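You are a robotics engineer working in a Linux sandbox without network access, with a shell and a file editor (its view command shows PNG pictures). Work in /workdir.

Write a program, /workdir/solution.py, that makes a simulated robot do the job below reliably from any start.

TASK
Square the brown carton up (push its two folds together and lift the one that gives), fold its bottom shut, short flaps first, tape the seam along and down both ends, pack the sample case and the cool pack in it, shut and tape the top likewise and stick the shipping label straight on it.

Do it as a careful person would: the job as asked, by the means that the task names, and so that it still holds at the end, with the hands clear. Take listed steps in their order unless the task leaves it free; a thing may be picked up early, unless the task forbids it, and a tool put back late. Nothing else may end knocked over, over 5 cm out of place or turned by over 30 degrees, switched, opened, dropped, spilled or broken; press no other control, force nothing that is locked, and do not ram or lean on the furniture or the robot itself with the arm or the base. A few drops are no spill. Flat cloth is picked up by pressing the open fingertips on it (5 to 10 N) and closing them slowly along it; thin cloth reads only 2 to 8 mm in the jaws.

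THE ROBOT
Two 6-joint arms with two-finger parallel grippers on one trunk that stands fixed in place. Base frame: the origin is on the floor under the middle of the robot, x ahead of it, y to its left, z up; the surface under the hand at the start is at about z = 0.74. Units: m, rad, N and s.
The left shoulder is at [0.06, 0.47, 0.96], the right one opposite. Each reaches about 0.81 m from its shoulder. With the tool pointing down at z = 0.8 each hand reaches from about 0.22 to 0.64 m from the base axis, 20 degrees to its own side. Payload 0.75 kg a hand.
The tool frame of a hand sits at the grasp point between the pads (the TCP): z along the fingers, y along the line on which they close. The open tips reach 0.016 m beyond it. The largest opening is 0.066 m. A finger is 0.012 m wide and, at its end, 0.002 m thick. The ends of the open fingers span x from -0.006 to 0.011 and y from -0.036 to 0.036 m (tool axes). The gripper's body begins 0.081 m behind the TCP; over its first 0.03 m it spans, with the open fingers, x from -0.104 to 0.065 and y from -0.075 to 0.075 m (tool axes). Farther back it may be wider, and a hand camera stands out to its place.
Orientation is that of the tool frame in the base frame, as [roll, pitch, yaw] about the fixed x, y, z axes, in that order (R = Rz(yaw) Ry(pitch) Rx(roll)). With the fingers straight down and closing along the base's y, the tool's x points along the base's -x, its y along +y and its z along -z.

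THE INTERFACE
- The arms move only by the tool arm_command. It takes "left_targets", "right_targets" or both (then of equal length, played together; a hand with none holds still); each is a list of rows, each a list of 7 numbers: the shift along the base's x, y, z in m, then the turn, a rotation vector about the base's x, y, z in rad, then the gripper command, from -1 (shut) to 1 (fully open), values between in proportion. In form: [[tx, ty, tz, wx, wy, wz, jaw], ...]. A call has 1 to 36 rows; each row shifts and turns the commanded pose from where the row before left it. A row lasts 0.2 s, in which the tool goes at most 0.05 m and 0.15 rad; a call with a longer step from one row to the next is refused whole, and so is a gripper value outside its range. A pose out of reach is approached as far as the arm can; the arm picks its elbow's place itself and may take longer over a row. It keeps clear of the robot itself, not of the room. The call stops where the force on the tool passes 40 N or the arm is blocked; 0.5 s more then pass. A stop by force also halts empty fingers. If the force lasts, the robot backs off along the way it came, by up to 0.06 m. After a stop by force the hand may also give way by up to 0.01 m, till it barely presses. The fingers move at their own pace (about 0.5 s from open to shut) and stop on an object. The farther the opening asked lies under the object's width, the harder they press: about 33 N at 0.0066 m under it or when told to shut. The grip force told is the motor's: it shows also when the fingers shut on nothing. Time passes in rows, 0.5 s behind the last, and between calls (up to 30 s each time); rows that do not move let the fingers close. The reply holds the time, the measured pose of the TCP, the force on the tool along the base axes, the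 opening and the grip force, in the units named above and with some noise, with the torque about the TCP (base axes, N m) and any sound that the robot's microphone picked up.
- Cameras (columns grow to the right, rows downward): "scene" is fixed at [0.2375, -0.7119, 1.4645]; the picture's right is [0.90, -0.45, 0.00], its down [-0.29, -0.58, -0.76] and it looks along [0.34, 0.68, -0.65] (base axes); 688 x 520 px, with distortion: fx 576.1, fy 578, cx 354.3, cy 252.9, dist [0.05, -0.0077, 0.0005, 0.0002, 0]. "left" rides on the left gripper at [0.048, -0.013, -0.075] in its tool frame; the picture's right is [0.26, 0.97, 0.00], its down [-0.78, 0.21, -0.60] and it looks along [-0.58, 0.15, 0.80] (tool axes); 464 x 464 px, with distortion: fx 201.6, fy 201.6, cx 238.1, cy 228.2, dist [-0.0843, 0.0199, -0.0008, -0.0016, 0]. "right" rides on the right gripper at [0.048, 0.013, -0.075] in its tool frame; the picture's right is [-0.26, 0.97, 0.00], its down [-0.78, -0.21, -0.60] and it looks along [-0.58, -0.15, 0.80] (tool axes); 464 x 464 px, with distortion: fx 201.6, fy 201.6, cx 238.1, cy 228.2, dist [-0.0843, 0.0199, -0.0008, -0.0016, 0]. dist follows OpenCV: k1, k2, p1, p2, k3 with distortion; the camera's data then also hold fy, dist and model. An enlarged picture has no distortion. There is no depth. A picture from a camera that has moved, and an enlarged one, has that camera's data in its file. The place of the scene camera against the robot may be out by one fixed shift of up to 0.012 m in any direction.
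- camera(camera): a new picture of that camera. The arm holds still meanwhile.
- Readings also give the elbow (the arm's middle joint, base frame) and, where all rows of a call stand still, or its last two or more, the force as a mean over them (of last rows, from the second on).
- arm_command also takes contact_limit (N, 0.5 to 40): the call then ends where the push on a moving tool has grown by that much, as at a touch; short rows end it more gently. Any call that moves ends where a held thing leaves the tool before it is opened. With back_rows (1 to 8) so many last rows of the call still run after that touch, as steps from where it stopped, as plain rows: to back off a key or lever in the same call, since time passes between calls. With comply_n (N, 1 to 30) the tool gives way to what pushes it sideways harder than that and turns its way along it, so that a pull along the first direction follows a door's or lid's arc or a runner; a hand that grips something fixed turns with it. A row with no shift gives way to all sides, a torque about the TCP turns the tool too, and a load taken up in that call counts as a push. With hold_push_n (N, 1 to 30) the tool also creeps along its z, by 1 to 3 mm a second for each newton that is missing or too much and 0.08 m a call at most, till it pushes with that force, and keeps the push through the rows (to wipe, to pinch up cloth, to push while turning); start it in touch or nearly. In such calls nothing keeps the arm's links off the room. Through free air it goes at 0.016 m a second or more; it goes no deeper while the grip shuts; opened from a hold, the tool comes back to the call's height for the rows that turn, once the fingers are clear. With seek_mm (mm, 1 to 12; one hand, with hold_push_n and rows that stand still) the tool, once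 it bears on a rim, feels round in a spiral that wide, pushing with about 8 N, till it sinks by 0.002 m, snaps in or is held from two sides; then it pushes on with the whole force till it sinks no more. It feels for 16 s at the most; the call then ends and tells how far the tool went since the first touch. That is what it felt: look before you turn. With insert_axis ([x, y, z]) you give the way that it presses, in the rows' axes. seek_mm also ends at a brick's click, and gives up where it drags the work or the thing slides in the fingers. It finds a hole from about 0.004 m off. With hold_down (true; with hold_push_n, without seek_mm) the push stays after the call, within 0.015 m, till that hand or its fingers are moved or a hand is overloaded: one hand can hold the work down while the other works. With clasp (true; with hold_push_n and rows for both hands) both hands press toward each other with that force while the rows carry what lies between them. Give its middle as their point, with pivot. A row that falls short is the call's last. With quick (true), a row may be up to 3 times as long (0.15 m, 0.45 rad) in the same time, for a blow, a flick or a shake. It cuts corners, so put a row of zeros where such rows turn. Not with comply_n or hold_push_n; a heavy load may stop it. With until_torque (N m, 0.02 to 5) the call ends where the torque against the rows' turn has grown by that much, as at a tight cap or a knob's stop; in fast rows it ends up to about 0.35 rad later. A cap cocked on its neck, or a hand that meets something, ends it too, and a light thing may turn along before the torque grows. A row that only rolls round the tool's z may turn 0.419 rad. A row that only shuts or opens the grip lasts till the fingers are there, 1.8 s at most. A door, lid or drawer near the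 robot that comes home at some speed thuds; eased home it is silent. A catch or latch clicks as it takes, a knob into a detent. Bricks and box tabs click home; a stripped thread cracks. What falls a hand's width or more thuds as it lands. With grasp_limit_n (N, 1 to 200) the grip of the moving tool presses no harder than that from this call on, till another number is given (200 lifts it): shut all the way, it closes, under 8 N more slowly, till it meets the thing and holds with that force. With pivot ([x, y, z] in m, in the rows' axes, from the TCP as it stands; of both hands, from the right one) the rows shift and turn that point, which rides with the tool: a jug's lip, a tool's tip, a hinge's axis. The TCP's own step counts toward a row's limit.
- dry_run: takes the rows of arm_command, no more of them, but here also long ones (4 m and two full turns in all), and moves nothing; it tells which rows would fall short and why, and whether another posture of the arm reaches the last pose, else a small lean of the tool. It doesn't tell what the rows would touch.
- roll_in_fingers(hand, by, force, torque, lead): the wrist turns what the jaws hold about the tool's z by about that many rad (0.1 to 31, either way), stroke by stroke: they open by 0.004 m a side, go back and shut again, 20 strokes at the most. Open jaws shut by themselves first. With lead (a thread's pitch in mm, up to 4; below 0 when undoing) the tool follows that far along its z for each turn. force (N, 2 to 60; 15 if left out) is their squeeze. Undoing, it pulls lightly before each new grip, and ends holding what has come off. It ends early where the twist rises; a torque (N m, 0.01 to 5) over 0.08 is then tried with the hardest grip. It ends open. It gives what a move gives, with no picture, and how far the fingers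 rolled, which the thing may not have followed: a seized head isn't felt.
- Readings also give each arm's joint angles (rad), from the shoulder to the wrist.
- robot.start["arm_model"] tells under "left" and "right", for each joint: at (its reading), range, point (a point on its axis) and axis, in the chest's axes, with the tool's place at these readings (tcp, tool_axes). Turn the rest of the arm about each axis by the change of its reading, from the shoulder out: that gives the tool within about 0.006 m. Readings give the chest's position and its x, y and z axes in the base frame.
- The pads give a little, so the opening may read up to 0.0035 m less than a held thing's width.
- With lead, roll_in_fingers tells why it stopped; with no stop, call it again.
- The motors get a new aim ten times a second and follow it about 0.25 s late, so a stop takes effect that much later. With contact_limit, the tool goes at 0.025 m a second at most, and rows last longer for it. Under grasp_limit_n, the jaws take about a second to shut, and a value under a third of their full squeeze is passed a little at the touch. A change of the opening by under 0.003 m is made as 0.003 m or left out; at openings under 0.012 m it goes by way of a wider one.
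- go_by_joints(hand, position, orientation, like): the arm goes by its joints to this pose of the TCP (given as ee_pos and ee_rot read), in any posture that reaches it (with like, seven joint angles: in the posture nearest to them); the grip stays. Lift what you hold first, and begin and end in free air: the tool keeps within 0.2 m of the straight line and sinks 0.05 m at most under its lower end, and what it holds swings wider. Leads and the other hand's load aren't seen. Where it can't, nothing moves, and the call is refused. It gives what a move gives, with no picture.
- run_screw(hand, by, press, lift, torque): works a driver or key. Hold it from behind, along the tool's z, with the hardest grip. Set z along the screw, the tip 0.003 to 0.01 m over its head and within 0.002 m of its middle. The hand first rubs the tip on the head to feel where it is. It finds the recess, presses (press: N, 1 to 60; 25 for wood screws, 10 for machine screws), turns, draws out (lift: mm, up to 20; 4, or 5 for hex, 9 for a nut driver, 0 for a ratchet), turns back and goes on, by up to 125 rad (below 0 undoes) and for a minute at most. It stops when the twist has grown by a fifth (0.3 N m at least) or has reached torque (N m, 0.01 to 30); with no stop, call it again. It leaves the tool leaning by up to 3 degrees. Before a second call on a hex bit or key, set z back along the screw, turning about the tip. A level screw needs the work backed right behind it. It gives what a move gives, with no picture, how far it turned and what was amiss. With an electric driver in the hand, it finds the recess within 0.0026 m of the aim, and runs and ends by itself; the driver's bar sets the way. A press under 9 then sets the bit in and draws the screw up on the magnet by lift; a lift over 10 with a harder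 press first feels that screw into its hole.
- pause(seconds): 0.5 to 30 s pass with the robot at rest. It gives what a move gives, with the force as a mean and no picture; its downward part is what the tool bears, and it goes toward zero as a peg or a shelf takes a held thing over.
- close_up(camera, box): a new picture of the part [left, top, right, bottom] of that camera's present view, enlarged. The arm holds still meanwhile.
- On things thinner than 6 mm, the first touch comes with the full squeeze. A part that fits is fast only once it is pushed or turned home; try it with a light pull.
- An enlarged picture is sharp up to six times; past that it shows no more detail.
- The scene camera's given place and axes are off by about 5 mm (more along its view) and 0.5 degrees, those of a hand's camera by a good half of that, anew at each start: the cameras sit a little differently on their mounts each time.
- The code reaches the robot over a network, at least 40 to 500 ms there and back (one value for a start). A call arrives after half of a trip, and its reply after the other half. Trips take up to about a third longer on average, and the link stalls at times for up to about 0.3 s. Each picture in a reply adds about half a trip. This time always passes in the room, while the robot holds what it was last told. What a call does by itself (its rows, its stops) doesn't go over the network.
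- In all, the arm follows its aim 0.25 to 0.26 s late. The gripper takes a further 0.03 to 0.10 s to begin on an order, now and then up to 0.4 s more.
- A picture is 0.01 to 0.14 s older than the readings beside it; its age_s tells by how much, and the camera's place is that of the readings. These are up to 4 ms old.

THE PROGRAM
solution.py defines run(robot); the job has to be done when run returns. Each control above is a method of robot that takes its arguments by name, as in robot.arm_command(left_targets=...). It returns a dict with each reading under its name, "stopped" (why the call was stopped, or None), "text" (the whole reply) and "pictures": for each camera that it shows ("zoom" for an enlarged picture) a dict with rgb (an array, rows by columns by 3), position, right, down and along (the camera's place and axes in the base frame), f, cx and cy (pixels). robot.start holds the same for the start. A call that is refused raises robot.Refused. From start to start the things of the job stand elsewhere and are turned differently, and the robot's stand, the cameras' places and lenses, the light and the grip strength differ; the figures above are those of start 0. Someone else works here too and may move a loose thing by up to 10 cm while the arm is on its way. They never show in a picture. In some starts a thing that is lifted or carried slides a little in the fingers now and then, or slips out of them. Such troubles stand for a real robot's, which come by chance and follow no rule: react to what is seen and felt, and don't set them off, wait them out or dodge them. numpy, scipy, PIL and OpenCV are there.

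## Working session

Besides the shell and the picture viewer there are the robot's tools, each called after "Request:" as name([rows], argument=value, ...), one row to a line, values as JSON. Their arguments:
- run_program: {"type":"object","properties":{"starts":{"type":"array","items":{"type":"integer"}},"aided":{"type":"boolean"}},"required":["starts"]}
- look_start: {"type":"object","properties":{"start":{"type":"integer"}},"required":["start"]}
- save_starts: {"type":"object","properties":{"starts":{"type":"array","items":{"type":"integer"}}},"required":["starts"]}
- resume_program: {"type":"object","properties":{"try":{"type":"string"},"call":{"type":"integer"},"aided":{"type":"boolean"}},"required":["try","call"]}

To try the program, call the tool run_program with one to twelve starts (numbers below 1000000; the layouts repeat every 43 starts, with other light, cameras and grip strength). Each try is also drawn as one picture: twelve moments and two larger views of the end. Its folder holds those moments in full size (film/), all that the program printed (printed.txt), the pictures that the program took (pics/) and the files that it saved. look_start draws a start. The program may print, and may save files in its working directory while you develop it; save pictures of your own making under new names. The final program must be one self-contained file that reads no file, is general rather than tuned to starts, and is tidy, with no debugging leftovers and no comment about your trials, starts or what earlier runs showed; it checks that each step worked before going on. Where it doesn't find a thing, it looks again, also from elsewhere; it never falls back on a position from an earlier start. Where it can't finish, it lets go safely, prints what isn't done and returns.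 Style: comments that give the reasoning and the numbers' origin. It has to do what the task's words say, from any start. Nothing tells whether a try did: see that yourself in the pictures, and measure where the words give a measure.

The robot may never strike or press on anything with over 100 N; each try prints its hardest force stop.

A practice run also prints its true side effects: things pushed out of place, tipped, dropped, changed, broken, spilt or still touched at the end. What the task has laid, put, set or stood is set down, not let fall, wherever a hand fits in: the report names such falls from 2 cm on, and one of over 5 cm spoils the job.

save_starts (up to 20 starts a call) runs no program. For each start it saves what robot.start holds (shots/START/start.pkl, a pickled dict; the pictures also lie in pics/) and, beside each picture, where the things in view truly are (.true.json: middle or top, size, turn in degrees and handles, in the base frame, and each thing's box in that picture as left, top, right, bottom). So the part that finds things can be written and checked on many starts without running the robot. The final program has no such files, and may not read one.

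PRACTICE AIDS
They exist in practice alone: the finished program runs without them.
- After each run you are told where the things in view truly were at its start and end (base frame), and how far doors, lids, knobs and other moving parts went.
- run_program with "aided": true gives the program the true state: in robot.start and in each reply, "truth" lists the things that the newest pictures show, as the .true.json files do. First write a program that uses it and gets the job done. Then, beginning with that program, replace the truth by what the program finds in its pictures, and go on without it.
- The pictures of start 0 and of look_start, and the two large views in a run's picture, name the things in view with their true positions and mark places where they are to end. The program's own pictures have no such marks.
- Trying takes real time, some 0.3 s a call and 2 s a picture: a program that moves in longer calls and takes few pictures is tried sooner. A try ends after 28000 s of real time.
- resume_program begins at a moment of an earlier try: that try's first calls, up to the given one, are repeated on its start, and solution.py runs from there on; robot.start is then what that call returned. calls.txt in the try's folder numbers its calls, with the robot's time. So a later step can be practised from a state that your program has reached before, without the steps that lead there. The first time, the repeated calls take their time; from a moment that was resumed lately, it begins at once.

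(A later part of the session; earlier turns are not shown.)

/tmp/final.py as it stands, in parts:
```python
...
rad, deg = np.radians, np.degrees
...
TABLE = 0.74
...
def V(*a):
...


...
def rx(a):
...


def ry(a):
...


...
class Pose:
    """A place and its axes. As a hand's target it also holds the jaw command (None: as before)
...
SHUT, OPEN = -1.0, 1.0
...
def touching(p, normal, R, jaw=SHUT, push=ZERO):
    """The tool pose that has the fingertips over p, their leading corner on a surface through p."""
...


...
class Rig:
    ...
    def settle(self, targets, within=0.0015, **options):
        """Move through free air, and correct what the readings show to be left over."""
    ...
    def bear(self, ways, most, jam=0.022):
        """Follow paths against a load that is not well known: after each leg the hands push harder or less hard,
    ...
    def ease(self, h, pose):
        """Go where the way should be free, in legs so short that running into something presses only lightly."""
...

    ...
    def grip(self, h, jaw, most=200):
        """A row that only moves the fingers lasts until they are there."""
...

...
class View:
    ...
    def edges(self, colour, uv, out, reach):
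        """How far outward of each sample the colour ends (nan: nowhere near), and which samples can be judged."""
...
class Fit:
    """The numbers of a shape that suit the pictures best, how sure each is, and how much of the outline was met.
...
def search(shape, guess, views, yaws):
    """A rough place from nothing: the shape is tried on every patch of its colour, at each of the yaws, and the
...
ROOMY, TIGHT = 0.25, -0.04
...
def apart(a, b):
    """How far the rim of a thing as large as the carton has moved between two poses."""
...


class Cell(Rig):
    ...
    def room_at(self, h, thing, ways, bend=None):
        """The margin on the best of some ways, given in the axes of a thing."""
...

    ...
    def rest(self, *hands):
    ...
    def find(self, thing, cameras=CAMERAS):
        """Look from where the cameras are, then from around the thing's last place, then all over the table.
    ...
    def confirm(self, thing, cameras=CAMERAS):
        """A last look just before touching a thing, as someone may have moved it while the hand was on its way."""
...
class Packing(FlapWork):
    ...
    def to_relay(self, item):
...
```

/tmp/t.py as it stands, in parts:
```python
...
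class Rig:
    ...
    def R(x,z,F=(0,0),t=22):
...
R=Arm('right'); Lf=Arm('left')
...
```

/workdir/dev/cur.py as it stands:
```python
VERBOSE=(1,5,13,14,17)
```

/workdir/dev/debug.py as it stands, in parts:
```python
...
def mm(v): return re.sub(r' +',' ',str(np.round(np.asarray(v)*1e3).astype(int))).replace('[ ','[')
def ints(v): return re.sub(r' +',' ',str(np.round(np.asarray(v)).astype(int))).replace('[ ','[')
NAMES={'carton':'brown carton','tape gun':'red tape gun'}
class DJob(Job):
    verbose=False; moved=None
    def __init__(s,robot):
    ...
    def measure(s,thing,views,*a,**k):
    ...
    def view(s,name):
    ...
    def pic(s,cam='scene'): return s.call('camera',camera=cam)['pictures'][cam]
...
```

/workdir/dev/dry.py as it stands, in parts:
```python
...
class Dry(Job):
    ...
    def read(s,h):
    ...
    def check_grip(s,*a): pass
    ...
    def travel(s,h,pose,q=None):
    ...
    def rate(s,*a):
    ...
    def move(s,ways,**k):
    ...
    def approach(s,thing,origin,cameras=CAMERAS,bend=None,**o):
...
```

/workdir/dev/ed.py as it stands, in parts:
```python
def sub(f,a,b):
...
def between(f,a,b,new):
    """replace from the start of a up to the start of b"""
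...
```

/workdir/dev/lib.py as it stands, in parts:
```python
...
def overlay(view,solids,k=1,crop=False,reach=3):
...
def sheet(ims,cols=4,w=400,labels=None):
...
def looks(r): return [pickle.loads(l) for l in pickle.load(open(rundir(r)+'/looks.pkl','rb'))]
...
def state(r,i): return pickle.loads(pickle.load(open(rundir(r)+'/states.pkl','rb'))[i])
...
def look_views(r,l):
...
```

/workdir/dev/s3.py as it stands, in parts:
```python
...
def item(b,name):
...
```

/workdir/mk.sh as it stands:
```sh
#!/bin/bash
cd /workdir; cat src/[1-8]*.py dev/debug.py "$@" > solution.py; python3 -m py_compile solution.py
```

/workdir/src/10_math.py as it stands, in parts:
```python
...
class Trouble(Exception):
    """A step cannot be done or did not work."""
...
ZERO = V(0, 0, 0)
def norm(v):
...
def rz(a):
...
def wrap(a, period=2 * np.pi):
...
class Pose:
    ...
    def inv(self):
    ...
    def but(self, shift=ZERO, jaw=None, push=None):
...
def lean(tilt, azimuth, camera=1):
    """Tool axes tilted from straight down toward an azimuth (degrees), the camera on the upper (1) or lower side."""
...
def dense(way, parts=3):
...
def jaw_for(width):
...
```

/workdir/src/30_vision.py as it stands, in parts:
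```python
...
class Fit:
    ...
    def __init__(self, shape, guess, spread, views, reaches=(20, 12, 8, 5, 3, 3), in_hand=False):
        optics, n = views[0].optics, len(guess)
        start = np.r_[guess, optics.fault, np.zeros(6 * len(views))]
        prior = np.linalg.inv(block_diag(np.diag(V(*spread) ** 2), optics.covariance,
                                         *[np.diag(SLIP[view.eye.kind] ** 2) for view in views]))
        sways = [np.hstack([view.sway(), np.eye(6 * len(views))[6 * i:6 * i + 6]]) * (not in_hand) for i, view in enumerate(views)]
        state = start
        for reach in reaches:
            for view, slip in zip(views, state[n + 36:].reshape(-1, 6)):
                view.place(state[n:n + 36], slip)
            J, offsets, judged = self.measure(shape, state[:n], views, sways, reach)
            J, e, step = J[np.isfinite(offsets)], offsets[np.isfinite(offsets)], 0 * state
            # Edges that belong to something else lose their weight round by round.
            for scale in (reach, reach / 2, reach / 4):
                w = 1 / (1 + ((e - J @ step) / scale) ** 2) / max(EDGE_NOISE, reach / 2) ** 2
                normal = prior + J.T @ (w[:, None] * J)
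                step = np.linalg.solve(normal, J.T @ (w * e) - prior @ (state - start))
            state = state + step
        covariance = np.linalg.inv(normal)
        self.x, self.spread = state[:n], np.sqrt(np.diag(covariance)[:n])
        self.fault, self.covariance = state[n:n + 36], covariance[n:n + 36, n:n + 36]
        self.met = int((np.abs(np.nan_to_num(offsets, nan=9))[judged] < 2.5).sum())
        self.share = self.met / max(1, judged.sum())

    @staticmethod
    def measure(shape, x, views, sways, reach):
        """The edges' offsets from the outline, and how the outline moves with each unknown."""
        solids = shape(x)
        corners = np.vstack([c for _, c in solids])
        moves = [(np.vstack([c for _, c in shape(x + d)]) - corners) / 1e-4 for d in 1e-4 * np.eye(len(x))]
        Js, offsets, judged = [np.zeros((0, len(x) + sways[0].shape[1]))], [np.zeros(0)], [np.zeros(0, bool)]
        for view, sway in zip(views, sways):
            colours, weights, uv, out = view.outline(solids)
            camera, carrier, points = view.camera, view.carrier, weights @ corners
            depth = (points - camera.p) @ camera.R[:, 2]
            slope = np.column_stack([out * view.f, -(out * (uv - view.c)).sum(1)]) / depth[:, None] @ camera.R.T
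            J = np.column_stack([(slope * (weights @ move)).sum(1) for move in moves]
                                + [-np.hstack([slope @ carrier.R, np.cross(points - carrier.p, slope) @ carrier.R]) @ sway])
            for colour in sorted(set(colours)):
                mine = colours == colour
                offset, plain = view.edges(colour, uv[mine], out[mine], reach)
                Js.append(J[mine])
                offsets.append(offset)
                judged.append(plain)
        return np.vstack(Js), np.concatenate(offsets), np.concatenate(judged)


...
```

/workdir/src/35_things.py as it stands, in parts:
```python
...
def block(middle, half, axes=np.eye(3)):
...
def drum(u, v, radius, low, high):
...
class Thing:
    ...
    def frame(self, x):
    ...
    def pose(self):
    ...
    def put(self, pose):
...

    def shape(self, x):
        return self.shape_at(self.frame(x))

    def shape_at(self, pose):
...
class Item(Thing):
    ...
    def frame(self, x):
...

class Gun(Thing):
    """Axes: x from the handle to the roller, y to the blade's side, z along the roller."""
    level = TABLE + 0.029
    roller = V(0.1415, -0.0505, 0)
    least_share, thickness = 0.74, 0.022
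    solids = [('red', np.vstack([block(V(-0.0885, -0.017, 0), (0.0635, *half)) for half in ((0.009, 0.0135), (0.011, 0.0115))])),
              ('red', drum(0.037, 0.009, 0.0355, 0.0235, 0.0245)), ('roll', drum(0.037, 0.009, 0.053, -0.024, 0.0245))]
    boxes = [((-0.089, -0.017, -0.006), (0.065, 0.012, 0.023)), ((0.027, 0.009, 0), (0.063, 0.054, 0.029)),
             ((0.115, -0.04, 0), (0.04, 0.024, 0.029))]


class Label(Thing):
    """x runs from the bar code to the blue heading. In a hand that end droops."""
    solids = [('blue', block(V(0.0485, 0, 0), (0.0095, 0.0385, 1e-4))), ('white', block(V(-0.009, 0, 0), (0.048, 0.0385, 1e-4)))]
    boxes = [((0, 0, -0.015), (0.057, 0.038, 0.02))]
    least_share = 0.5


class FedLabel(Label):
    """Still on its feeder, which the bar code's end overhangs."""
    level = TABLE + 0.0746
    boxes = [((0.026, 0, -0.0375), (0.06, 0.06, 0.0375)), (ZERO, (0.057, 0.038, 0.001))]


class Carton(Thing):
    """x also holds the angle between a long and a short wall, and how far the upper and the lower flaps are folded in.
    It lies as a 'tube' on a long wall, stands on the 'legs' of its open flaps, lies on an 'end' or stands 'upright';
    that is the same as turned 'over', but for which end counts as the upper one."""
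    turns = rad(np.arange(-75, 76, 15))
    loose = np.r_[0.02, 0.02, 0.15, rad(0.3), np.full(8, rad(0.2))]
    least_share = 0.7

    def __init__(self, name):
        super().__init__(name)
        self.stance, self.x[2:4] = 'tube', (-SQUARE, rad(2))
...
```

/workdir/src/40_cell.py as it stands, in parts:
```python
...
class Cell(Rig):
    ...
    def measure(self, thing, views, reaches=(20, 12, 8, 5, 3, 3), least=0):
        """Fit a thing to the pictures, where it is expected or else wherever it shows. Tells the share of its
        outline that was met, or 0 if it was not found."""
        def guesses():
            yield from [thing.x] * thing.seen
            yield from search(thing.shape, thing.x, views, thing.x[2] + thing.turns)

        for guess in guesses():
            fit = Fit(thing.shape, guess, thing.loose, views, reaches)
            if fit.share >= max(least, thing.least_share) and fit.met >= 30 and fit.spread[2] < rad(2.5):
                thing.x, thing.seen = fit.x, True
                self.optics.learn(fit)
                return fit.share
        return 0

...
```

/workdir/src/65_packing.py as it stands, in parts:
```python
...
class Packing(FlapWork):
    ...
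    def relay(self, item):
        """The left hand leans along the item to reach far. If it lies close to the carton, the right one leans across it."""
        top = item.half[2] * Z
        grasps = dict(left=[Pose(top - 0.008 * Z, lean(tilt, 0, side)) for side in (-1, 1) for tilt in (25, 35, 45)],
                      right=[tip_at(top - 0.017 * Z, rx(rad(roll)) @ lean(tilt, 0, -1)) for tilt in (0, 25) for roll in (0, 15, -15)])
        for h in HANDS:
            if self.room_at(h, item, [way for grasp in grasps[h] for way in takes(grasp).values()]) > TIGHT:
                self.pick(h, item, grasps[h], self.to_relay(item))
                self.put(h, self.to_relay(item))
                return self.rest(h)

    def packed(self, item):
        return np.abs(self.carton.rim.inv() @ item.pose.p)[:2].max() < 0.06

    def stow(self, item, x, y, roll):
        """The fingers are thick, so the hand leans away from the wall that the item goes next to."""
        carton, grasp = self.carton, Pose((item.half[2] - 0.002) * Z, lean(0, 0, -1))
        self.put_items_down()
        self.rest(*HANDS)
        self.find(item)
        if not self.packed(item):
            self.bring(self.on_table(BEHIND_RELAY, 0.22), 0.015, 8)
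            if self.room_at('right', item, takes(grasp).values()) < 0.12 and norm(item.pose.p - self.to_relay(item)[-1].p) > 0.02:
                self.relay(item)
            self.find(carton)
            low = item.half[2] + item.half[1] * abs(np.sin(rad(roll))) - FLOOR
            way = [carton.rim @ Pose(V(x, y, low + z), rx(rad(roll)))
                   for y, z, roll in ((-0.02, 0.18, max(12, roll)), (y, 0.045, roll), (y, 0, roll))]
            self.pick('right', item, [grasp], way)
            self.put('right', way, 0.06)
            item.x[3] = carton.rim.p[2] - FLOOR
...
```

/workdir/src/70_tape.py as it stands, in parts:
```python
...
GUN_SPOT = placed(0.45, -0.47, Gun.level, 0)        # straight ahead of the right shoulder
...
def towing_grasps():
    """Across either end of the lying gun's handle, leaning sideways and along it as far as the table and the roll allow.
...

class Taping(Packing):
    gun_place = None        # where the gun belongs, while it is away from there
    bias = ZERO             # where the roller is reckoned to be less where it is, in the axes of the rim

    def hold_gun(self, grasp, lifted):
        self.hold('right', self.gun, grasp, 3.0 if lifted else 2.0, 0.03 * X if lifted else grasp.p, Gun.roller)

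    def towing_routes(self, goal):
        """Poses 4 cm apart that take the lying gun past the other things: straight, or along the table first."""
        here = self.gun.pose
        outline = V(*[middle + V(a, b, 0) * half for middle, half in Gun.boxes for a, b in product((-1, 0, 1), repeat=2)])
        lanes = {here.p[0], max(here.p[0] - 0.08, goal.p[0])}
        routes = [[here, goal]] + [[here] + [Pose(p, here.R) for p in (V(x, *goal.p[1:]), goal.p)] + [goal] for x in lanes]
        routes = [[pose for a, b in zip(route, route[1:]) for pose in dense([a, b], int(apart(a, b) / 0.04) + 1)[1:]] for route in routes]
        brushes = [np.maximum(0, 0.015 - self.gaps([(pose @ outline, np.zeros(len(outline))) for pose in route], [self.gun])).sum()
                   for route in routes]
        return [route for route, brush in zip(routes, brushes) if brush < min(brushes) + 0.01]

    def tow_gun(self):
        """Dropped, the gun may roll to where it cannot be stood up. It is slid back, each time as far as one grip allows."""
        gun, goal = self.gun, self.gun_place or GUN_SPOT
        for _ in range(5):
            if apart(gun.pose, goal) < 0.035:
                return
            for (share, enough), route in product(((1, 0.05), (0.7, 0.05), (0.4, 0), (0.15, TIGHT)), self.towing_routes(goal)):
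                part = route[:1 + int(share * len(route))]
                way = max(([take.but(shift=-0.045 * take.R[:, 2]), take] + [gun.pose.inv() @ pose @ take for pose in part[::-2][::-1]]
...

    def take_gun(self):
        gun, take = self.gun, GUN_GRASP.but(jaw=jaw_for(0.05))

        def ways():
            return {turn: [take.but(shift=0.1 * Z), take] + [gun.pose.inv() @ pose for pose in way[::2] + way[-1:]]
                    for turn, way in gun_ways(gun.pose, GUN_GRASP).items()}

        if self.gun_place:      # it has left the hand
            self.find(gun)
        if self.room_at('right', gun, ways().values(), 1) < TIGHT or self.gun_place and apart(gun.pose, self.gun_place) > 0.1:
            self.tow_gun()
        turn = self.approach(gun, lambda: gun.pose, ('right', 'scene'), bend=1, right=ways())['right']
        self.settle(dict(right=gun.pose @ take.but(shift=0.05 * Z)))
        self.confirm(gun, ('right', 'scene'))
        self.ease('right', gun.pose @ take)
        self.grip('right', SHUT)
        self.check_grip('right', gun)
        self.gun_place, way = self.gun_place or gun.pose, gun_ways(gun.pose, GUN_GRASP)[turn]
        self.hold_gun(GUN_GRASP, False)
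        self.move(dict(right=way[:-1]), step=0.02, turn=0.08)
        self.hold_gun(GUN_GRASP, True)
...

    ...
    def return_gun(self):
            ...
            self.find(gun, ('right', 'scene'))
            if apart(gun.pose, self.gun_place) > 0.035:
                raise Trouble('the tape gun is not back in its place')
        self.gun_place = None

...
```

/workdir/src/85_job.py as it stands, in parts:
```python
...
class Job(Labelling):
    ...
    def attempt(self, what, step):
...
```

View /workdir/pics/s.png

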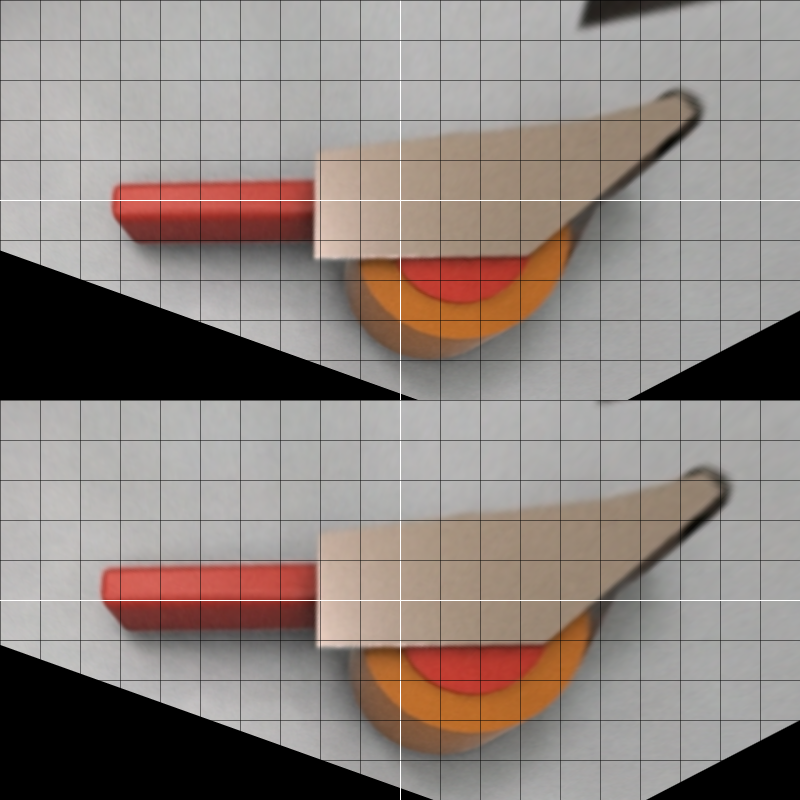

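```bash
cd /workdir && python3 - <<'E'
exec(open('/workdir/dev/ed.py').read())
between('35','class Gun(Thing):','class Label(Thing):','''class Gun(Thing):
    """Axes: x from the handle to the roller, y to the blade's side, z along the roller, away from its side plate.
    x also tells whether it has fallen plate up; then its pose is that of a gun with the same place for the handle."""
    level = TABLE + 0.029
    roller = V(0.1415, -0.0505, 0)
    loose = V(0.02, 0.02, 0.15, 1e-6)
    least_share, thickness = 0.74, 0.022
    solids = [('red', np.vstack([block(V(-0.0885, -0.017, 0), (0.0635, *half)) for half in ((0.009, 0.0135), (0.011, 0.0115))])),
              ('red', drum(0.037, 0.009, 0.0355, 0.0235, 0.0245)), ('roll', drum(0.037, 0.009, 0.053, -0.024, 0.0245))]
    boxes = [((-0.089, -0.017, -0.006), (0.065, 0.012, 0.023)), ((0.027, 0.009, 0), (0.063, 0.054, 0.029)),
             ((0.115, -0.04, 0), (0.04, 0.024, 0.029))]
    # Plate up, it rests on its hub and its handle's end, and the plate hides the handle's root and most of the roll.
    fallen = Pose(V(0, -0.034, -0.002), ry(rad(-4)) @ rx(np.pi))
    uncovered = [('red', np.minimum(solids[0][1], (-0.042, 1, 1))),
                 ('roll', V(*[p for p in solids[2][1] if p[1] > 0.022]))]

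    @property
    def overturned(self):
        return self.x[3] > 0.5

    def guesses(self):
        return [self.x, np.r_[self.x[:3], 1 - self.overturned]]

    def shape(self, x):
        if x[3] > 0.5:
            return [(colour, self.frame(x) @ self.fallen @ corners) for colour, corners in self.uncovered]
        return super().shape(x)

    def bounds(self):
        side = self.pose @ self.fallen if self.overturned else self.pose
        return [(side @ Pose(V(*middle), np.eye(3)), V(*half)) for middle, half in self.boxes]


''')
sub('35',"""    def shape(self, x):
        return self.shape_at(self.frame(x))
""","""    def guesses(self):
        \"\"\"What a search starts from.\"\"\"
        return [self.x]

    def shape(self, x):
        return self.shape_at(self.frame(x))
""")
sub('40',"""            yield from search(thing.shape, thing.x, views, thing.x[2] + thing.turns)
""","""            for x in thing.guesses():
                yield from search(thing.shape, x, views, x[2] + thing.turns)
""")
E
cat dev/ed.py; cat > /tmp/a.py <<'E'
exec(open('/workdir/dev/lib.py').read())
r='110_start3100'; L=looks(r)
S=[l for l in L if 905<l['n']<975 and l['thing'].name=='tape gun']
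ims=[];lab=[]
for l in S:
    W=look_views(r,l); g=Gun('g'); g.x=V(.52,-.47,-.2,0); o=''
    t0=time.time()
    for x in g.guesses():
        for s in search(g.shape,x,W,x[2]+g.turns)[:2]:
            f=Fit(g.shape,s,g.loose,W); o+=' | %d %.2f/%d (%.0f %.0f %.0f)'%(x[3],f.share,f.met,*(1e3*f.x[:2]),deg(f.x[2]))
            if f.share>.7 and len(ims)<12 and len(W)==1: ims.append(overlay(W[0],g.shape(f.x),2,True)); lab.append(l['n'])
    print(l['n'],''.join(w.eye.name[0] for w in W),o)
sheet(ims,4,360,lab)
E
python3 /tmp/a.py
```

```text
def sub(f,a,b):
    import glob; f=glob.glob('/workdir/src/%s*'%f)[0] if '/' not in f else '/workdir/'+f
    s=open(f).read(); assert s.count(a)==1,(f,a[:60],s.count(a)); open(f,'w').write(s.replace(a,b))
def between(f,a,b,new):
    """replace from the start of a up to the start of b"""
    import glob; f=glob.glob('/workdir/src/%s*'%f)[0] if '/' not in f else '/workdir/'+f
    s=open(f).read(); assert s.count(a)==1,(f,a[:60],s.count(a)); i=s.index(a); j=s.index(b,i+1) if b else len(s); open(f,'w').write(s[:i]+new+s[j:])
911 slr  | 0 0.29/4 (528 -751 -92) | 0 0.00/0 (493 -811 -111) | 1 0.92/79 (519 -529 -41) | 1 0.92/78 (518 -529 -42)
915 rs  | 0 0.45/14 (566 -722 -69) | 0 0.30/6 (493 -756 -103) | 1 0.89/72 (347 -425 140) | 1 0.89/72 (348 -425 140)
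915 r  | 0 0.40/6 (560 -748 -75) | 0 0.38/6 (524 -753 -89) | 1 0.80/56 (522 -532 -42) | 1 0.84/41 (347 -424 140)
919 rs  | 0 0.10/9 (281 -496 -172) | 0 0.11/9 (276 -497 -170) | 1 0.91/125 (517 -527 -41) | 1 0.91/125 (517 -527 -41)
919 r  | 0 0.43/48 (343 -432 -219) | 0 0.11/7 (288 -535 -155) | 1 0.89/83 (518 -525 -41) | 1 0.53/42 (423 -551 143)
926 lrs  | 0 0.43/3 (362 -600 -189) | 0 0.60/3 (358 -621 -178) | 1 0.93/42 (519 -530 -42) | 1 0.56/5 (370 -628 -178)
926 l 
926 r 
933 lrs  | 0 0.00/0 (521 -970 -78) | 0 0.00/0 (479 -930 -70) | 1 0.73/48 (519 -530 -42) | 1 0.64/34 (348 -429 141)
933 l  | 0 0.45/14 (512 -448 -174) | 0 0.35/11 (513 -480 145) | 1 0.45/13 (421 -525 125) | 1 0.47/14 (425 -529 133)
933 r  | 0 0.00/0 (211 -267 -111) | 0 0.00/0 (187 -262 -121) | 1 0.00/0 (276 -187 -81) | 1 0.00/0 (242 -226 -105)
940 lrs  | 0 0.50/3 (361 -620 -180) | 0 0.50/3 (518 -739 -87) | 1 0.93/42 (519 -530 -42) | 1 1.00/32 (349 -428 140)
940 l 
940 r 
944 ls  | 0 0.00/0 (442 -891 -86) | 0 0.33/2 (520 -739 -87) | 1 0.91/40 (518 -529 -42) | 1 0.91/40 (518 -529 -42)
944 l 
948 rs  | 0 0.33/2 (367 -597 -191) | 0 0.00/0 (550 -719 -58) | 1 0.77/88 (520 -530 -41) | 1 0.82/94 (520 -530 -41)
948 r  | 0 0.48/31 (326 -402 139) | 0 0.60/55 (352 -426 139) | 1 0.77/50 (348 -423 139) | 1 0.70/50 (517 -525 -41)
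952 rs  | 0 0.31/48 (489 -556 -58) | 0 0.31/48 (489 -556 -58) | 1 0.93/93 (515 -526 -41) | 1 0.93/93 (515 -526 -41)
952 r  | 0 0.48/37 (486 -555 -55) | 0 0.63/32 (512 -525 -38) | 1 0.95/54 (516 -524 -41) | 1 0.95/54 (515 -524 -41)
965 slr  | 0 0.46/6 (516 -753 -97) | 0 0.00/0 (490 -769 -98) | 1 0.92/78 (518 -529 -42) | 1 0.94/80 (518 -529 -41)
969 rs  | 0 0.20/14 (258 -457 -182) | 0 0.61/89 (360 -432 138) | 1 0.81/101 (515 -526 -41) | 1 0.63/80 (348 -423 138)
969 r  | 0 0.95/57 (361 -429 137) | 0 0.95/57 (361 -430 137) | 1 0.78/62 (515 -525 -41) | 1 0.78/62 (516 -525 -41)
972 rs  | 0 0.57/114 (518 -526 -41) | 0 0.50/96 (541 -546 -41) | 1 0.91/106 (514 -523 -41) | 1 0.93/112 (523 -531 -41)
```

View /workdir/pics/s.png

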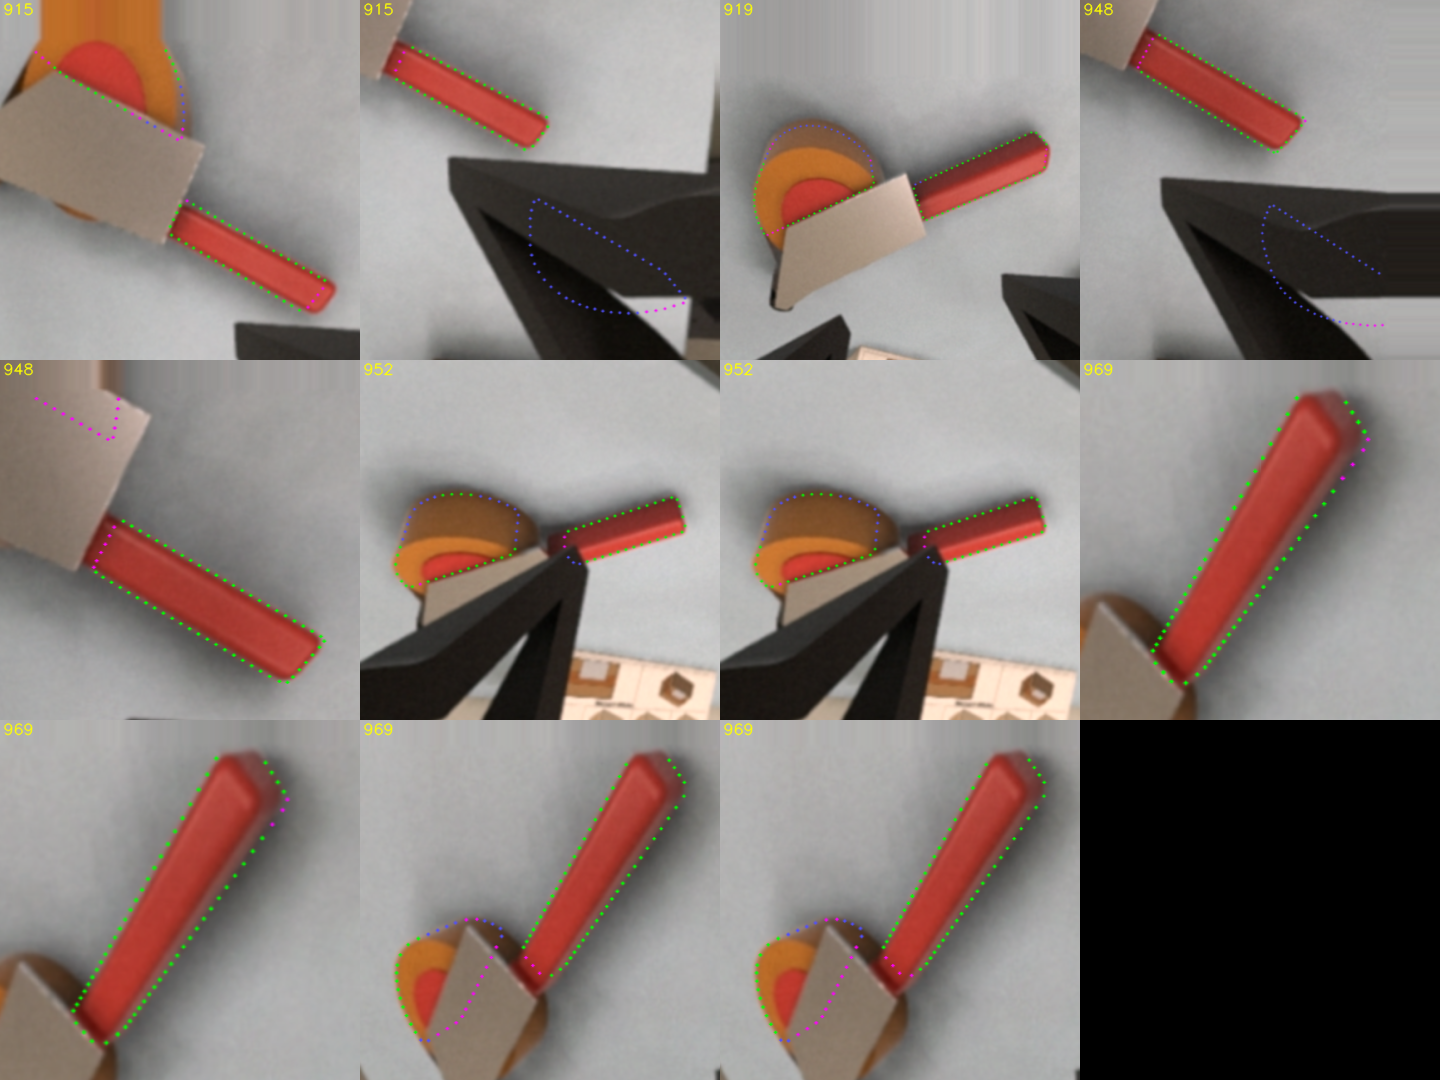

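```bash
cd /workdir && python3 - <<'E'
exec(open('/workdir/dev/ed.py').read())
sub('30',"""            J, offsets, judged = self.measure(shape, state[:n], views, sways, reach)
""","""            J, offsets, judged, colours = self.measure(shape, state[:n], views, sways, reach)
""")
sub('30',"""        self.met = int((np.abs(np.nan_to_num(offsets, nan=9))[judged] < 2.5).sum())
        self.share = self.met / max(1, judged.sum())
""","""        met = (np.abs(np.nan_to_num(offsets, nan=9)) < 2.5) & judged
        self.met, self.share = met.sum(), met.sum() / max(1, judged.sum())
        self.each_met = min((met & (colours == colour)).sum() for colour, _ in shape(self.x))
""")
sub('30',"""        Js, offsets, judged = [np.zeros((0, len(x) + sways[0].shape[1]))], [np.zeros(0)], [np.zeros(0, bool)]
""","""        found = [(np.zeros((0, len(x) + sways[0].shape[1])), np.zeros(0), np.zeros(0, bool), np.zeros(0, str))]
""")
sub('30',"""                offset, plain = view.edges(colour, uv[mine], out[mine], reach)
                Js.append(J[mine])
                offsets.append(offset)
                judged.append(plain)
        return np.vstack(Js), np.concatenate(offsets), np.concatenate(judged)
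""","""                found.append((J[mine], *view.edges(colour, uv[mine], out[mine], reach), colours[mine]))
        return map(np.concatenate, zip(*found))
""")
sub('30','''"""The edges' offsets from the outline, and how the outline moves with each unknown."""''','''"""For each sample of the outline: how it moves with each unknown, the edge's offset, if that counts, its colour."""''')
E
cat > /tmp/a.py <<'E'
exec(open('/workdir/dev/lib.py').read())
import collections
out=collections.defaultdict(list)
for d in sorted(glob.glob('/workdir/runs/110_*')+glob.glob('/workdir/runs/109_*')):
    r=d.split('/')[-1]
    for l in looks(r):
        t=l['thing']
        if l['ok'] and t.name in('tape gun','shipping label'):
            W=look_views(r,l)
            if t.name=='tape gun': t.x=np.r_[t.x[:3],0]
            f=Fit(t.shape,t.x,t.loose,W,(5,3,3)); out[t.name].append((int(f.each_met),int(f.met),r[-4:],l['n'],''.join(w.eye.name[0] for w in W)))
for k,v in out.items(): print(k,len(v),sorted(v)[:14])
E
time python3 /tmp/a.py
```

```text
tape gun 185 [(0, 57, '3100', 969, 'r'), (24, 193, '3087', 498, 'rs'), (27, 201, '3075', 411, 'rs'), (28, 143, '3100', 238, 'rs'), (28, 173, '3087', 441, 'rs'), (28, 184, '3075', 292, 'rs'), (28, 186, '3075', 340, 'rs'), (29, 146, '3100', 824, 'rs'), (29, 164, '3125', 742, 'rs'), (29, 180, '3087', 656, 'rs'), (29, 184, '3087', 520, 'rs'), (29, 187, '3075', 280, 'rs'), (29, 193, '3075', 295, 'rs'), (29, 199, '3075', 343, 'rs')]
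shipping label 36 [(16, 88, '3125', 763, 'sl'), (19, 98, '3111', 723, 'sl'), (19, 110, '3132', 19, 'slrlllrrr'), (22, 98, '3097', 750, 'sl'), (22, 106, '3131', 927, 'sl'), (23, 108, '3075', 19, 'slrlllrrr'), (24, 91, '3126', 751, 'sl'), (28, 110, '3100', 19, 'slrlllrrr'), (28, 121, '3053', 19, 'slrlllrrr'), (29, 103, '3132', 784, 'sl'), (29, 119, '3104', 19, 'slrlllrrr'), (30, 112, '3117', 735, 'sl'), (30, 118, '3111', 718, 'ls'), (32, 114, '3099', 760, 'sl')]
real	0m41.901s
user	0m45.867s
sys	0m2.529s
```

```bash
cd /workdir && python3 - <<'E'
exec(open('/workdir/dev/ed.py').read())
sub('40',"""            if fit.share >= max(least, thing.least_share) and fit.met >= 30 and fit.spread[2] < rad(2.5):
""","""            # Each of its colours has to show: the gun's handle alone would fit either way round.
            if fit.share >= max(least, thing.least_share) and fit.met >= 30 and fit.each_met >= 8 and fit.spread[2] < rad(2.5):
""")
sub('70',"""class Taping(Packing):
""","""def overturning(side, turn):
    \"\"\"The way, in the lying gun's axes, of a hand that hangs it from the end of its handle, turns it so many degrees
    and lays it down nose first on its other side. It is 0.29 m from the fingers to the nose.\"\"\"
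    top = V(-0.055, -0.017, 0.28)
    raising = [Pose(V(x, -0.017, z), lean(0, 0, side), SHUT) for x, z in ((-0.135, -0.007), (-0.115, 0.1), (-0.075, 0.21))]
    turning = [Pose(top, rz(rad(turn * k / 3)) @ lean(0, 0, side), SHUT) for k in range(4)]
    laid = Pose(top, rz(rad(turn + 180))) @ Pose(-top, np.eye(3))
    laying = [laid @ Pose(V(x, -0.017, z), lean(30, 0, -side), SHUT)
              for x, z in ((-0.005, 0.275), (-0.005, 0.257), (-0.075, 0.243), (-0.135, 0.21), (-0.135, 0.1), (-0.135, 0.003))]
    wide = jaw_for(0.05)
    return [raising[0].but(shift=0.08 * Z, jaw=wide), raising[0].but(jaw=wide)] + raising + turning + laying


class Taping(Packing):
""")
sub('70',"""        outline = V(*[middle + V(a, b, 0) * half for middle, half in Gun.boxes for a, b in product((-1, 0, 1), repeat=2)])
""","""        outline = V(*[here.inv() @ box @ (V(a, b, 0) * half) for box, half in self.gun.bounds() for a, b in product((-1, 0, 1), repeat=2)])
""")
between('70','    def tow_gun(self):','    def take_gun(self):','''    def tow_gun(self, goal):
        """Slide the lying gun toward a pose, as far as one grip allows."""
        gun = self.gun
        for (share, enough), route in product(((1, 0.05), (0.7, 0.05), (0.4, 0), (0.15, TIGHT)), self.towing_routes(goal)):
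            part = route[:1 + int(share * len(route))]
            way = max(([take.but(shift=-0.045 * take.R[:, 2]), take] + [gun.pose.inv() @ pose @ take for pose in part[::-2][::-1]]
                       for take in towing_grasps()), key=lambda way: min(self.room_at('right', gun, [way]), 0.12))
            margin, q = self.rate('right', [gun.pose @ pose for pose in way], [gun])
            if margin > enough:
                break
        else:
            raise Trouble('the tape gun lies out of reach')
        back, take = way[:2]
        self.travel('right', gun.pose @ back, q)
        self.confirm(gun, ('right', 'scene'))
        self.settle(dict(right=gun.pose @ back))
        self.ease('right', gun.pose @ take)
        self.grip('right', SHUT, 20)
        if take.jaw != SHUT:
            self.check_grip('right', gun)
        hold = take.but(push=-12 * Z) if take.jaw == SHUT else take.but(shift=0.002 * Z, jaw=SHUT)
        self.bear(dict(right=[pose @ hold for pose in [gun.pose] + part]), 5, jam=0.04)
        gun.put(part[-1])
        self.move(dict(right=gun.pose @ take))
        self.move(dict(right=gun.pose @ back), step=0.015)

    def turn_gun_over(self):
        """In a grip of 10 N it pivots between the fingers, yet does not slide out."""
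        gun = self.gun
        ways = {(side, turn): overturning(side, turn) for turn in (180, -180, 150, -150) for side in (-1, 1)}
        choice = self.approach(gun, lambda: gun.pose, ('right', 'scene'), right=ways)['right']
        _, take, *way = [gun.pose @ pose for pose in ways[choice]]
        self.ease('right', take)
        self.grip('right', SHUT, 10)
        self.check_grip('right', gun)
        self.bear(dict(right=way), 3, jam=0.03)
        self.grip('right', take.jaw)
        self.move(dict(right=self.goal('right').but(shift=0.1 * Z)))
        gun.x = np.r_[gun.x[:2], gun.x[2] + rad(wrap(choice[1] + 180, 360)), 1 - gun.overturned]

    def retrieve_gun(self):
        """Dropped, the gun may roll to where it cannot be stood up, and it may land on its wrong side."""
        gun, goal = self.gun, self.gun_place or GUN_SPOT
        for _ in range(7):
            if apart(gun.pose, goal) > 0.035:
                self.tow_gun(goal)
            elif gun.overturned:
                self.turn_gun_over()
            else:
                return
            self.find(gun, ('right', 'scene'))
        raise Trouble('the tape gun cannot be got back to its place')

''')
sub('70',"""        if self.gun_place:      # it has left the hand
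            self.find(gun)
        if self.room_at('right', gun, ways().values(), 1) < TIGHT or self.gun_place and apart(gun.pose, self.gun_place) > 0.1:
            self.tow_gun()
""","""        if self.gun_place:      # it has left the hand
            self.find(gun)
        astray = gun.overturned or self.gun_place and apart(gun.pose, self.gun_place) > 0.1
        if astray or self.room_at('right', gun, ways().values(), 1) < TIGHT:
            self.retrieve_gun()
""")
sub('70',"""            self.find(gun)
            self.tow_gun()
""","""            self.find(gun)
            self.retrieve_gun()
""")
sub('70',"""            if apart(gun.pose, self.gun_place) > 0.035:
                raise Trouble('the tape gun is not back""","""            if gun.overturned or apart(gun.pose, self.gun_place) > 0.035:
                raise Trouble('the tape gun is not back""")
sub('65',"""                self.put(h, self.to_relay(item))
                return self.rest(h)

""","""                self.put(h, self.to_relay(item))
                return self.rest(h)
        if norm(item.pose.p - self.to_relay(item)[-1].p) < 0.13:
            self.draw_clear(item)

    def draw_clear(self, item):
        \"\"\"Too close to the carton for a finger to get behind it, an item is drawn back by a press on its top.\"\"\"
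        def spots():
            return [item.pose.but(shift=(self.to_relay(item)[-1].p - item.pose.p) * share) for share in (ZERO, X, X + Y)]

        presses = [touching(item.half[2] * Z, Z, lean(tilt, azimuth, -1)) for tilt in (25, 45) for azimuth in range(0, 360, 45)]
        press = presses[self.approach(item, lambda: item.pose, ('right', 'scene'), right={
            k: [press.but(shift=0.06 * Z)] + [item.pose.inv() @ spot @ press for spot in spots()]
            for k, press in enumerate(presses)})['right']]
        self.ease('right', item.pose @ press.but(shift=0.004 * Z))
        self.bear(dict(right=[spot @ press.but(push=-8 * Z) for spot in dense(spots())]), 4, jam=0.04)
        item.put(spots()[-1])
        self.move(dict(right=[item.pose @ press, item.pose @ press.but(shift=0.06 * Z)]))
        self.rest('right')
        self.find(item)

""")
E
sed -n 1,58p src/10_math.py; cat rs.sh; cat dev/x3.py; sed -n 1,80p dev/dry.py | cut -c1-200
```

```text
import re
from contextlib import suppress
from functools import partial
from itertools import product

import cv2
import numpy as np
from scipy.linalg import block_diag
from scipy.spatial.distance import cdist
from scipy.spatial.transform import Rotation

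rad, deg = np.radians, np.degrees
HANDS = ('left', 'right')
TABLE = 0.74


class Trouble(Exception):
    """A step cannot be done or did not work."""


# ---------------------------------------------------------------- geometry

def V(*a):
    return np.array(a, float)


X, Y, Z = np.eye(3)
ZERO = V(0, 0, 0)


def norm(v):
    return float(np.linalg.norm(v))


def unit(v):
    return np.asarray(v, float) / np.linalg.norm(v)


def rot(v):
    return cv2.Rodrigues(np.asarray(v, float))[0]


def rotvec(R):
    return Rotation.from_matrix(R).as_rotvec()


def rx(a):
    return rot(a * X)


def ry(a):
    return rot(a * Y)


def rz(a):
    return rot(a * Z)


#!/bin/bash
# rs.sh run step until [verbose steps]: build for a resume and print the call number
cd /workdir; R=$(basename runs/$1*); echo "RESUME=('$R',$2); UNTIL=$3; VERBOSE=($4,)" | sed 's/(,)/()/' > dev/cur.py; ./mk.sh dev/cur.py $5
grep -h "^== $2 " runs/$R/log.txt | tail -1; echo $R
def before(b):
    global towing_grasps
    home=b.gun.pose; full=towing_grasps; b.find(b.gun)
    b.gun_place=placed(.50,-.55,Gun.level,rad(160)); b.tow_gun()
    b.verbose=True
    towing_grasps=lambda: [g for g in full() if g.jaw==SHUT]
    b.gun_place=placed(.70,-.60,Gun.level,rad(160)); b.tow_gun(); b.rest('right'); b.pic()
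    towing_grasps=full
    b.gun_place=home; b.tow_gun()
"""planning check without physics: python3 dev/dry.py [layouts]"""
exec(open('/workdir/dev/lib.py').read())
import traceback,os
KNOWN={4:{'brown carton':dict(centre=[.477,-.159],yaw=-106),'red tape gun':dict(centre=[.538,-.477],yaw=-17)},10:{'brown carton':dict(centre=[.45,-.08],yaw=-100)},13:{'red tape gun':dict(centre=[.439,
try: KNOWN.update(pickle.load(open('/workdir/dev/known.pkl','rb')))
except FileNotFoundError: pass
EDGES=pickle.load(open("/workdir/dev/edges.pkl","rb"))
class Robot:
    class Refused(Exception): pass
    def __init__(s,st): s.start=st
class Dry(Job):
    def __init__(s,n):
        super().__init__(Robot(shot(n))); T={**truth(n),**KNOWN.get(n,{})}; c=T['brown carton']; s.layout=n; s.notes=[]; s.calls=0; s.flips=0
        T.setdefault('red tape gun',dict(centre=[c['centre'][0]+.04,c['centre'][1]-.372],yaw=0))
        for th,k in ((s.carton,'brown carton'),(s.gun,'red tape gun'),(s.label,'shipping label'),(s.case,'sample case'),(s.pack,'cool pack')):
            th.x[:3]=*T[k]['centre'][:2],rad(T[k]['yaw']+90*(th is s.label)); th.seen=True
        if os.environ.get('SEED'):
            g=np.random.default_rng(int(os.environ['SEED'])*100+n); common=g.uniform(-.007,.007,2)
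            for th in s.things: th.x[:3]+=np.r_[common+g.uniform(-.003,.003,2),g.uniform(-.015,.015)]
    def call(s,name,**k): s.calls+=1; s.flips+=name=='go_by_joints'; return dict(stopped=None,text='')
    def joints(s,h): return s.arm[h].q if s.arm[h].q is not None else super().joints(h)
    def read(s,h):
        T=s.arm[h].tool(s.arm[h].q); f=sys._getframe(2)
        if h=='right' and f.f_code.co_name=='meet_fold' and f.f_locals.get('x',1)<-.004: return T.but(shift=s.carton.spot.R@X*.006)
        return T
    def width(s,h): return .022 if getattr(s,'last',None) is s.gun else .051
    def heard(s,x): return True
    def twist(s,h):
        x=(s.carton.rim.inv()@(s.goal(h)@s.arm[h].point))[0]-s.bias[0]
        return 0 if abs(x)>WALL else -np.sign(x)*(1 if s.goal(h).push.any() else .2)
    def check_grip(s,*a): pass
    def view(s,name): s.calls+=1; return s
    def measure(s,*a,**k): return True
    def measure_held(s,*a,**k): return True
    def see_label(s,e,*a): return None if e.p[0]>.5 else e
    size=V(464,464); rgb=np.ones((464,464,3))
    def project(s,p): return np.zeros((len(p),2)),None
    def carry_low(s,end):
        s.track=[]; super().carry_low(end); T=np.array(s.track); del s.track
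        if os.environ.get('LOW'): s.notes.append('high%d rest%d'%(1e2*np.linalg.norm(np.diff(T,axis=0),axis=1).sum(),1e2*norm(T[-1]-end@s.arm['right'].point)))
    def survey(s):
        s.rest(*HANDS); s.edge=EDGES[s.layout]; s.furnish()
    def travel(s,h,pose,q=None):
        if q is not None and getattr(s,'rated',.25)<.1 and sys._getframe(1).f_code.co_name!='approach': s.notes.append('(%d)'%(100*s.rated))
        super().travel(h,pose,q)
    def rate(s,*a):
        r=super().rate(*a); s.rated=r[0]; return r
    def swing(s,h,qs,jaw):
        a=s.arm[h]
        if a.held and a.held[0] is s.gun:
            t=max(abs(np.cross(a.tool(q).R@a.load[1],Z)@a.tool(q).R[:,1]) for q in qs)
            if t>.032: s.notes.append('TQ%d'%(1e3*t))
        if hasattr(s,'track'): s.track+=[a.tool(q)@a.point for q in [a.q]+qs]
        return super().swing(h,qs,jaw)
    def drag(s,spot,x): s.notes.append('drag%s%d'%((1e3*(spot.p-s.carton.spot.p)[:2]).round(),deg(spot.yaw-s.carton.spot.yaw))); super().drag(spot,x)
    def move(s,ways,**k):
        super().move(ways,**k); g=s.gap_to_partner('left',[s.cloud('left',s.arm['left'].q,s.goal('left').jaw)])[0]
        s.near=min(getattr(s,'near',1),g)
    def feel(s,poses,*a): s.move(poses); return {h:0. for h in poses}
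    def approach(s,thing,origin,cameras=CAMERAS,bend=None,**o):
        s.last=thing
        try: c=super().approach(thing,origin,cameras,bend,**o)
        except Trouble:
            s.notes.append('!'+' '.join('%.2f'%max(s.rate(h,[origin()@p for p in w],[thing],bend)[0] for w in o[h].values()) for h in o)); raise
        m=[100*s.rate(h,[origin()@p for p in o[h][k]],[thing],bend)[0] for h,k in c.items()]
        if min(m)<7.5: s.notes.append('/'.join('%d'%x for x in m))
        return c
def dry(n):
    b=Dry(n); t0=time.time()
    for what,step,*a in b.steps()[:int(os.environ.get('N',99))]:
        k=len(b.notes)
        try: b.near=1; step(*a); b.notes+=['arms%d'%(1e3*b.near)]*int(b.near<.012); b.notes+=['<'+what[:8]+'>']*(len(b.notes)>k)
        except Trouble as e: b.notes.append('TROUBLE %s: %s'%(what,e)); break
    return '%d: '%n+' '.join(b.notes) if b.notes else ''
if __name__=='__main__':
    from multiprocessing import Pool
    with Pool(2) as P:
        for l in P.imap(dry,[int(a) for a in sys.argv[1:]] or range(43)): l and print(l,flush=True)
def explain(b,h,way,skip=()):
    m,q=Job.rate(b,h,way,skip); arm=b.arm[h]; print('rate %.2f'%m)
```

```bash
cd /workdir && cat > dev/x5.py <<'E'
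# flip test: the gun is turned plate up, then retrieved
def where(b):
    b.pic('right'); b.pic(); t=b.T['red tape gun']; return '%s yaw%d tilt%d'%(mm(t['centre']),t['yaw'],t['tilt'])
def extra(b):
    b.gun_place=b.gun.pose; print('## AT',where(b)); b.verbose=True
    b.turn_gun_over(); b.verbose=False; b.rest('right'); print('## FLIPPED',where(b))
    b.gun.x[3]=0
    print('## OK' if b.attempt('return',b.return_gun) else '## LOST',where(b)); b.rest('right')
E
(time OMP_NUM_THREADS=1 N=15 python3 dev/dry.py 0 2 4 7 8 13 23 31 ) 2>&1 | tail -20; echo "UNTIL=1" > dev/cur.py; ./mk.sh dev/cur.py dev/x5.py
```

```text
0: drag[ 4. 40.]0 <square t> arms-1 <tape the> (5) <pack the> (4) arms-1 <tape the>
2: drag[-35.   0.]0 <square t> arms-1 <tape the> (4) arms-1 <tape the>
4: drag[0. 0.]10 drag[-94.  20.]0 <square t> arms-1 <tape the> (4) arms-1 <tape the>
7: drag[0. 0.]10 drag[ -2. -20.]0 <square t> arms-1 <tape the> (8) 3 <pack the> 3 <pack the> (4) arms-1 <tape the>
8: drag[0. 0.]19 drag[-86. -20.]0 <square t> arms-1 <tape the> (4) arms-1 <tape the>
13: drag[0. 0.]35 drag[-50.  40.]0 <square t> arms-1 <tape the> (5) <pack the> (4) arms-1 <tape the>
23: drag[-39. -40.]0 <square t> arms-1 <tape the> (4) arms-1 <tape the>
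31: arms-1 <tape the> (4) arms-1 <tape the>

real	1m7.995s
user	2m10.056s
sys	0m0.431s
```

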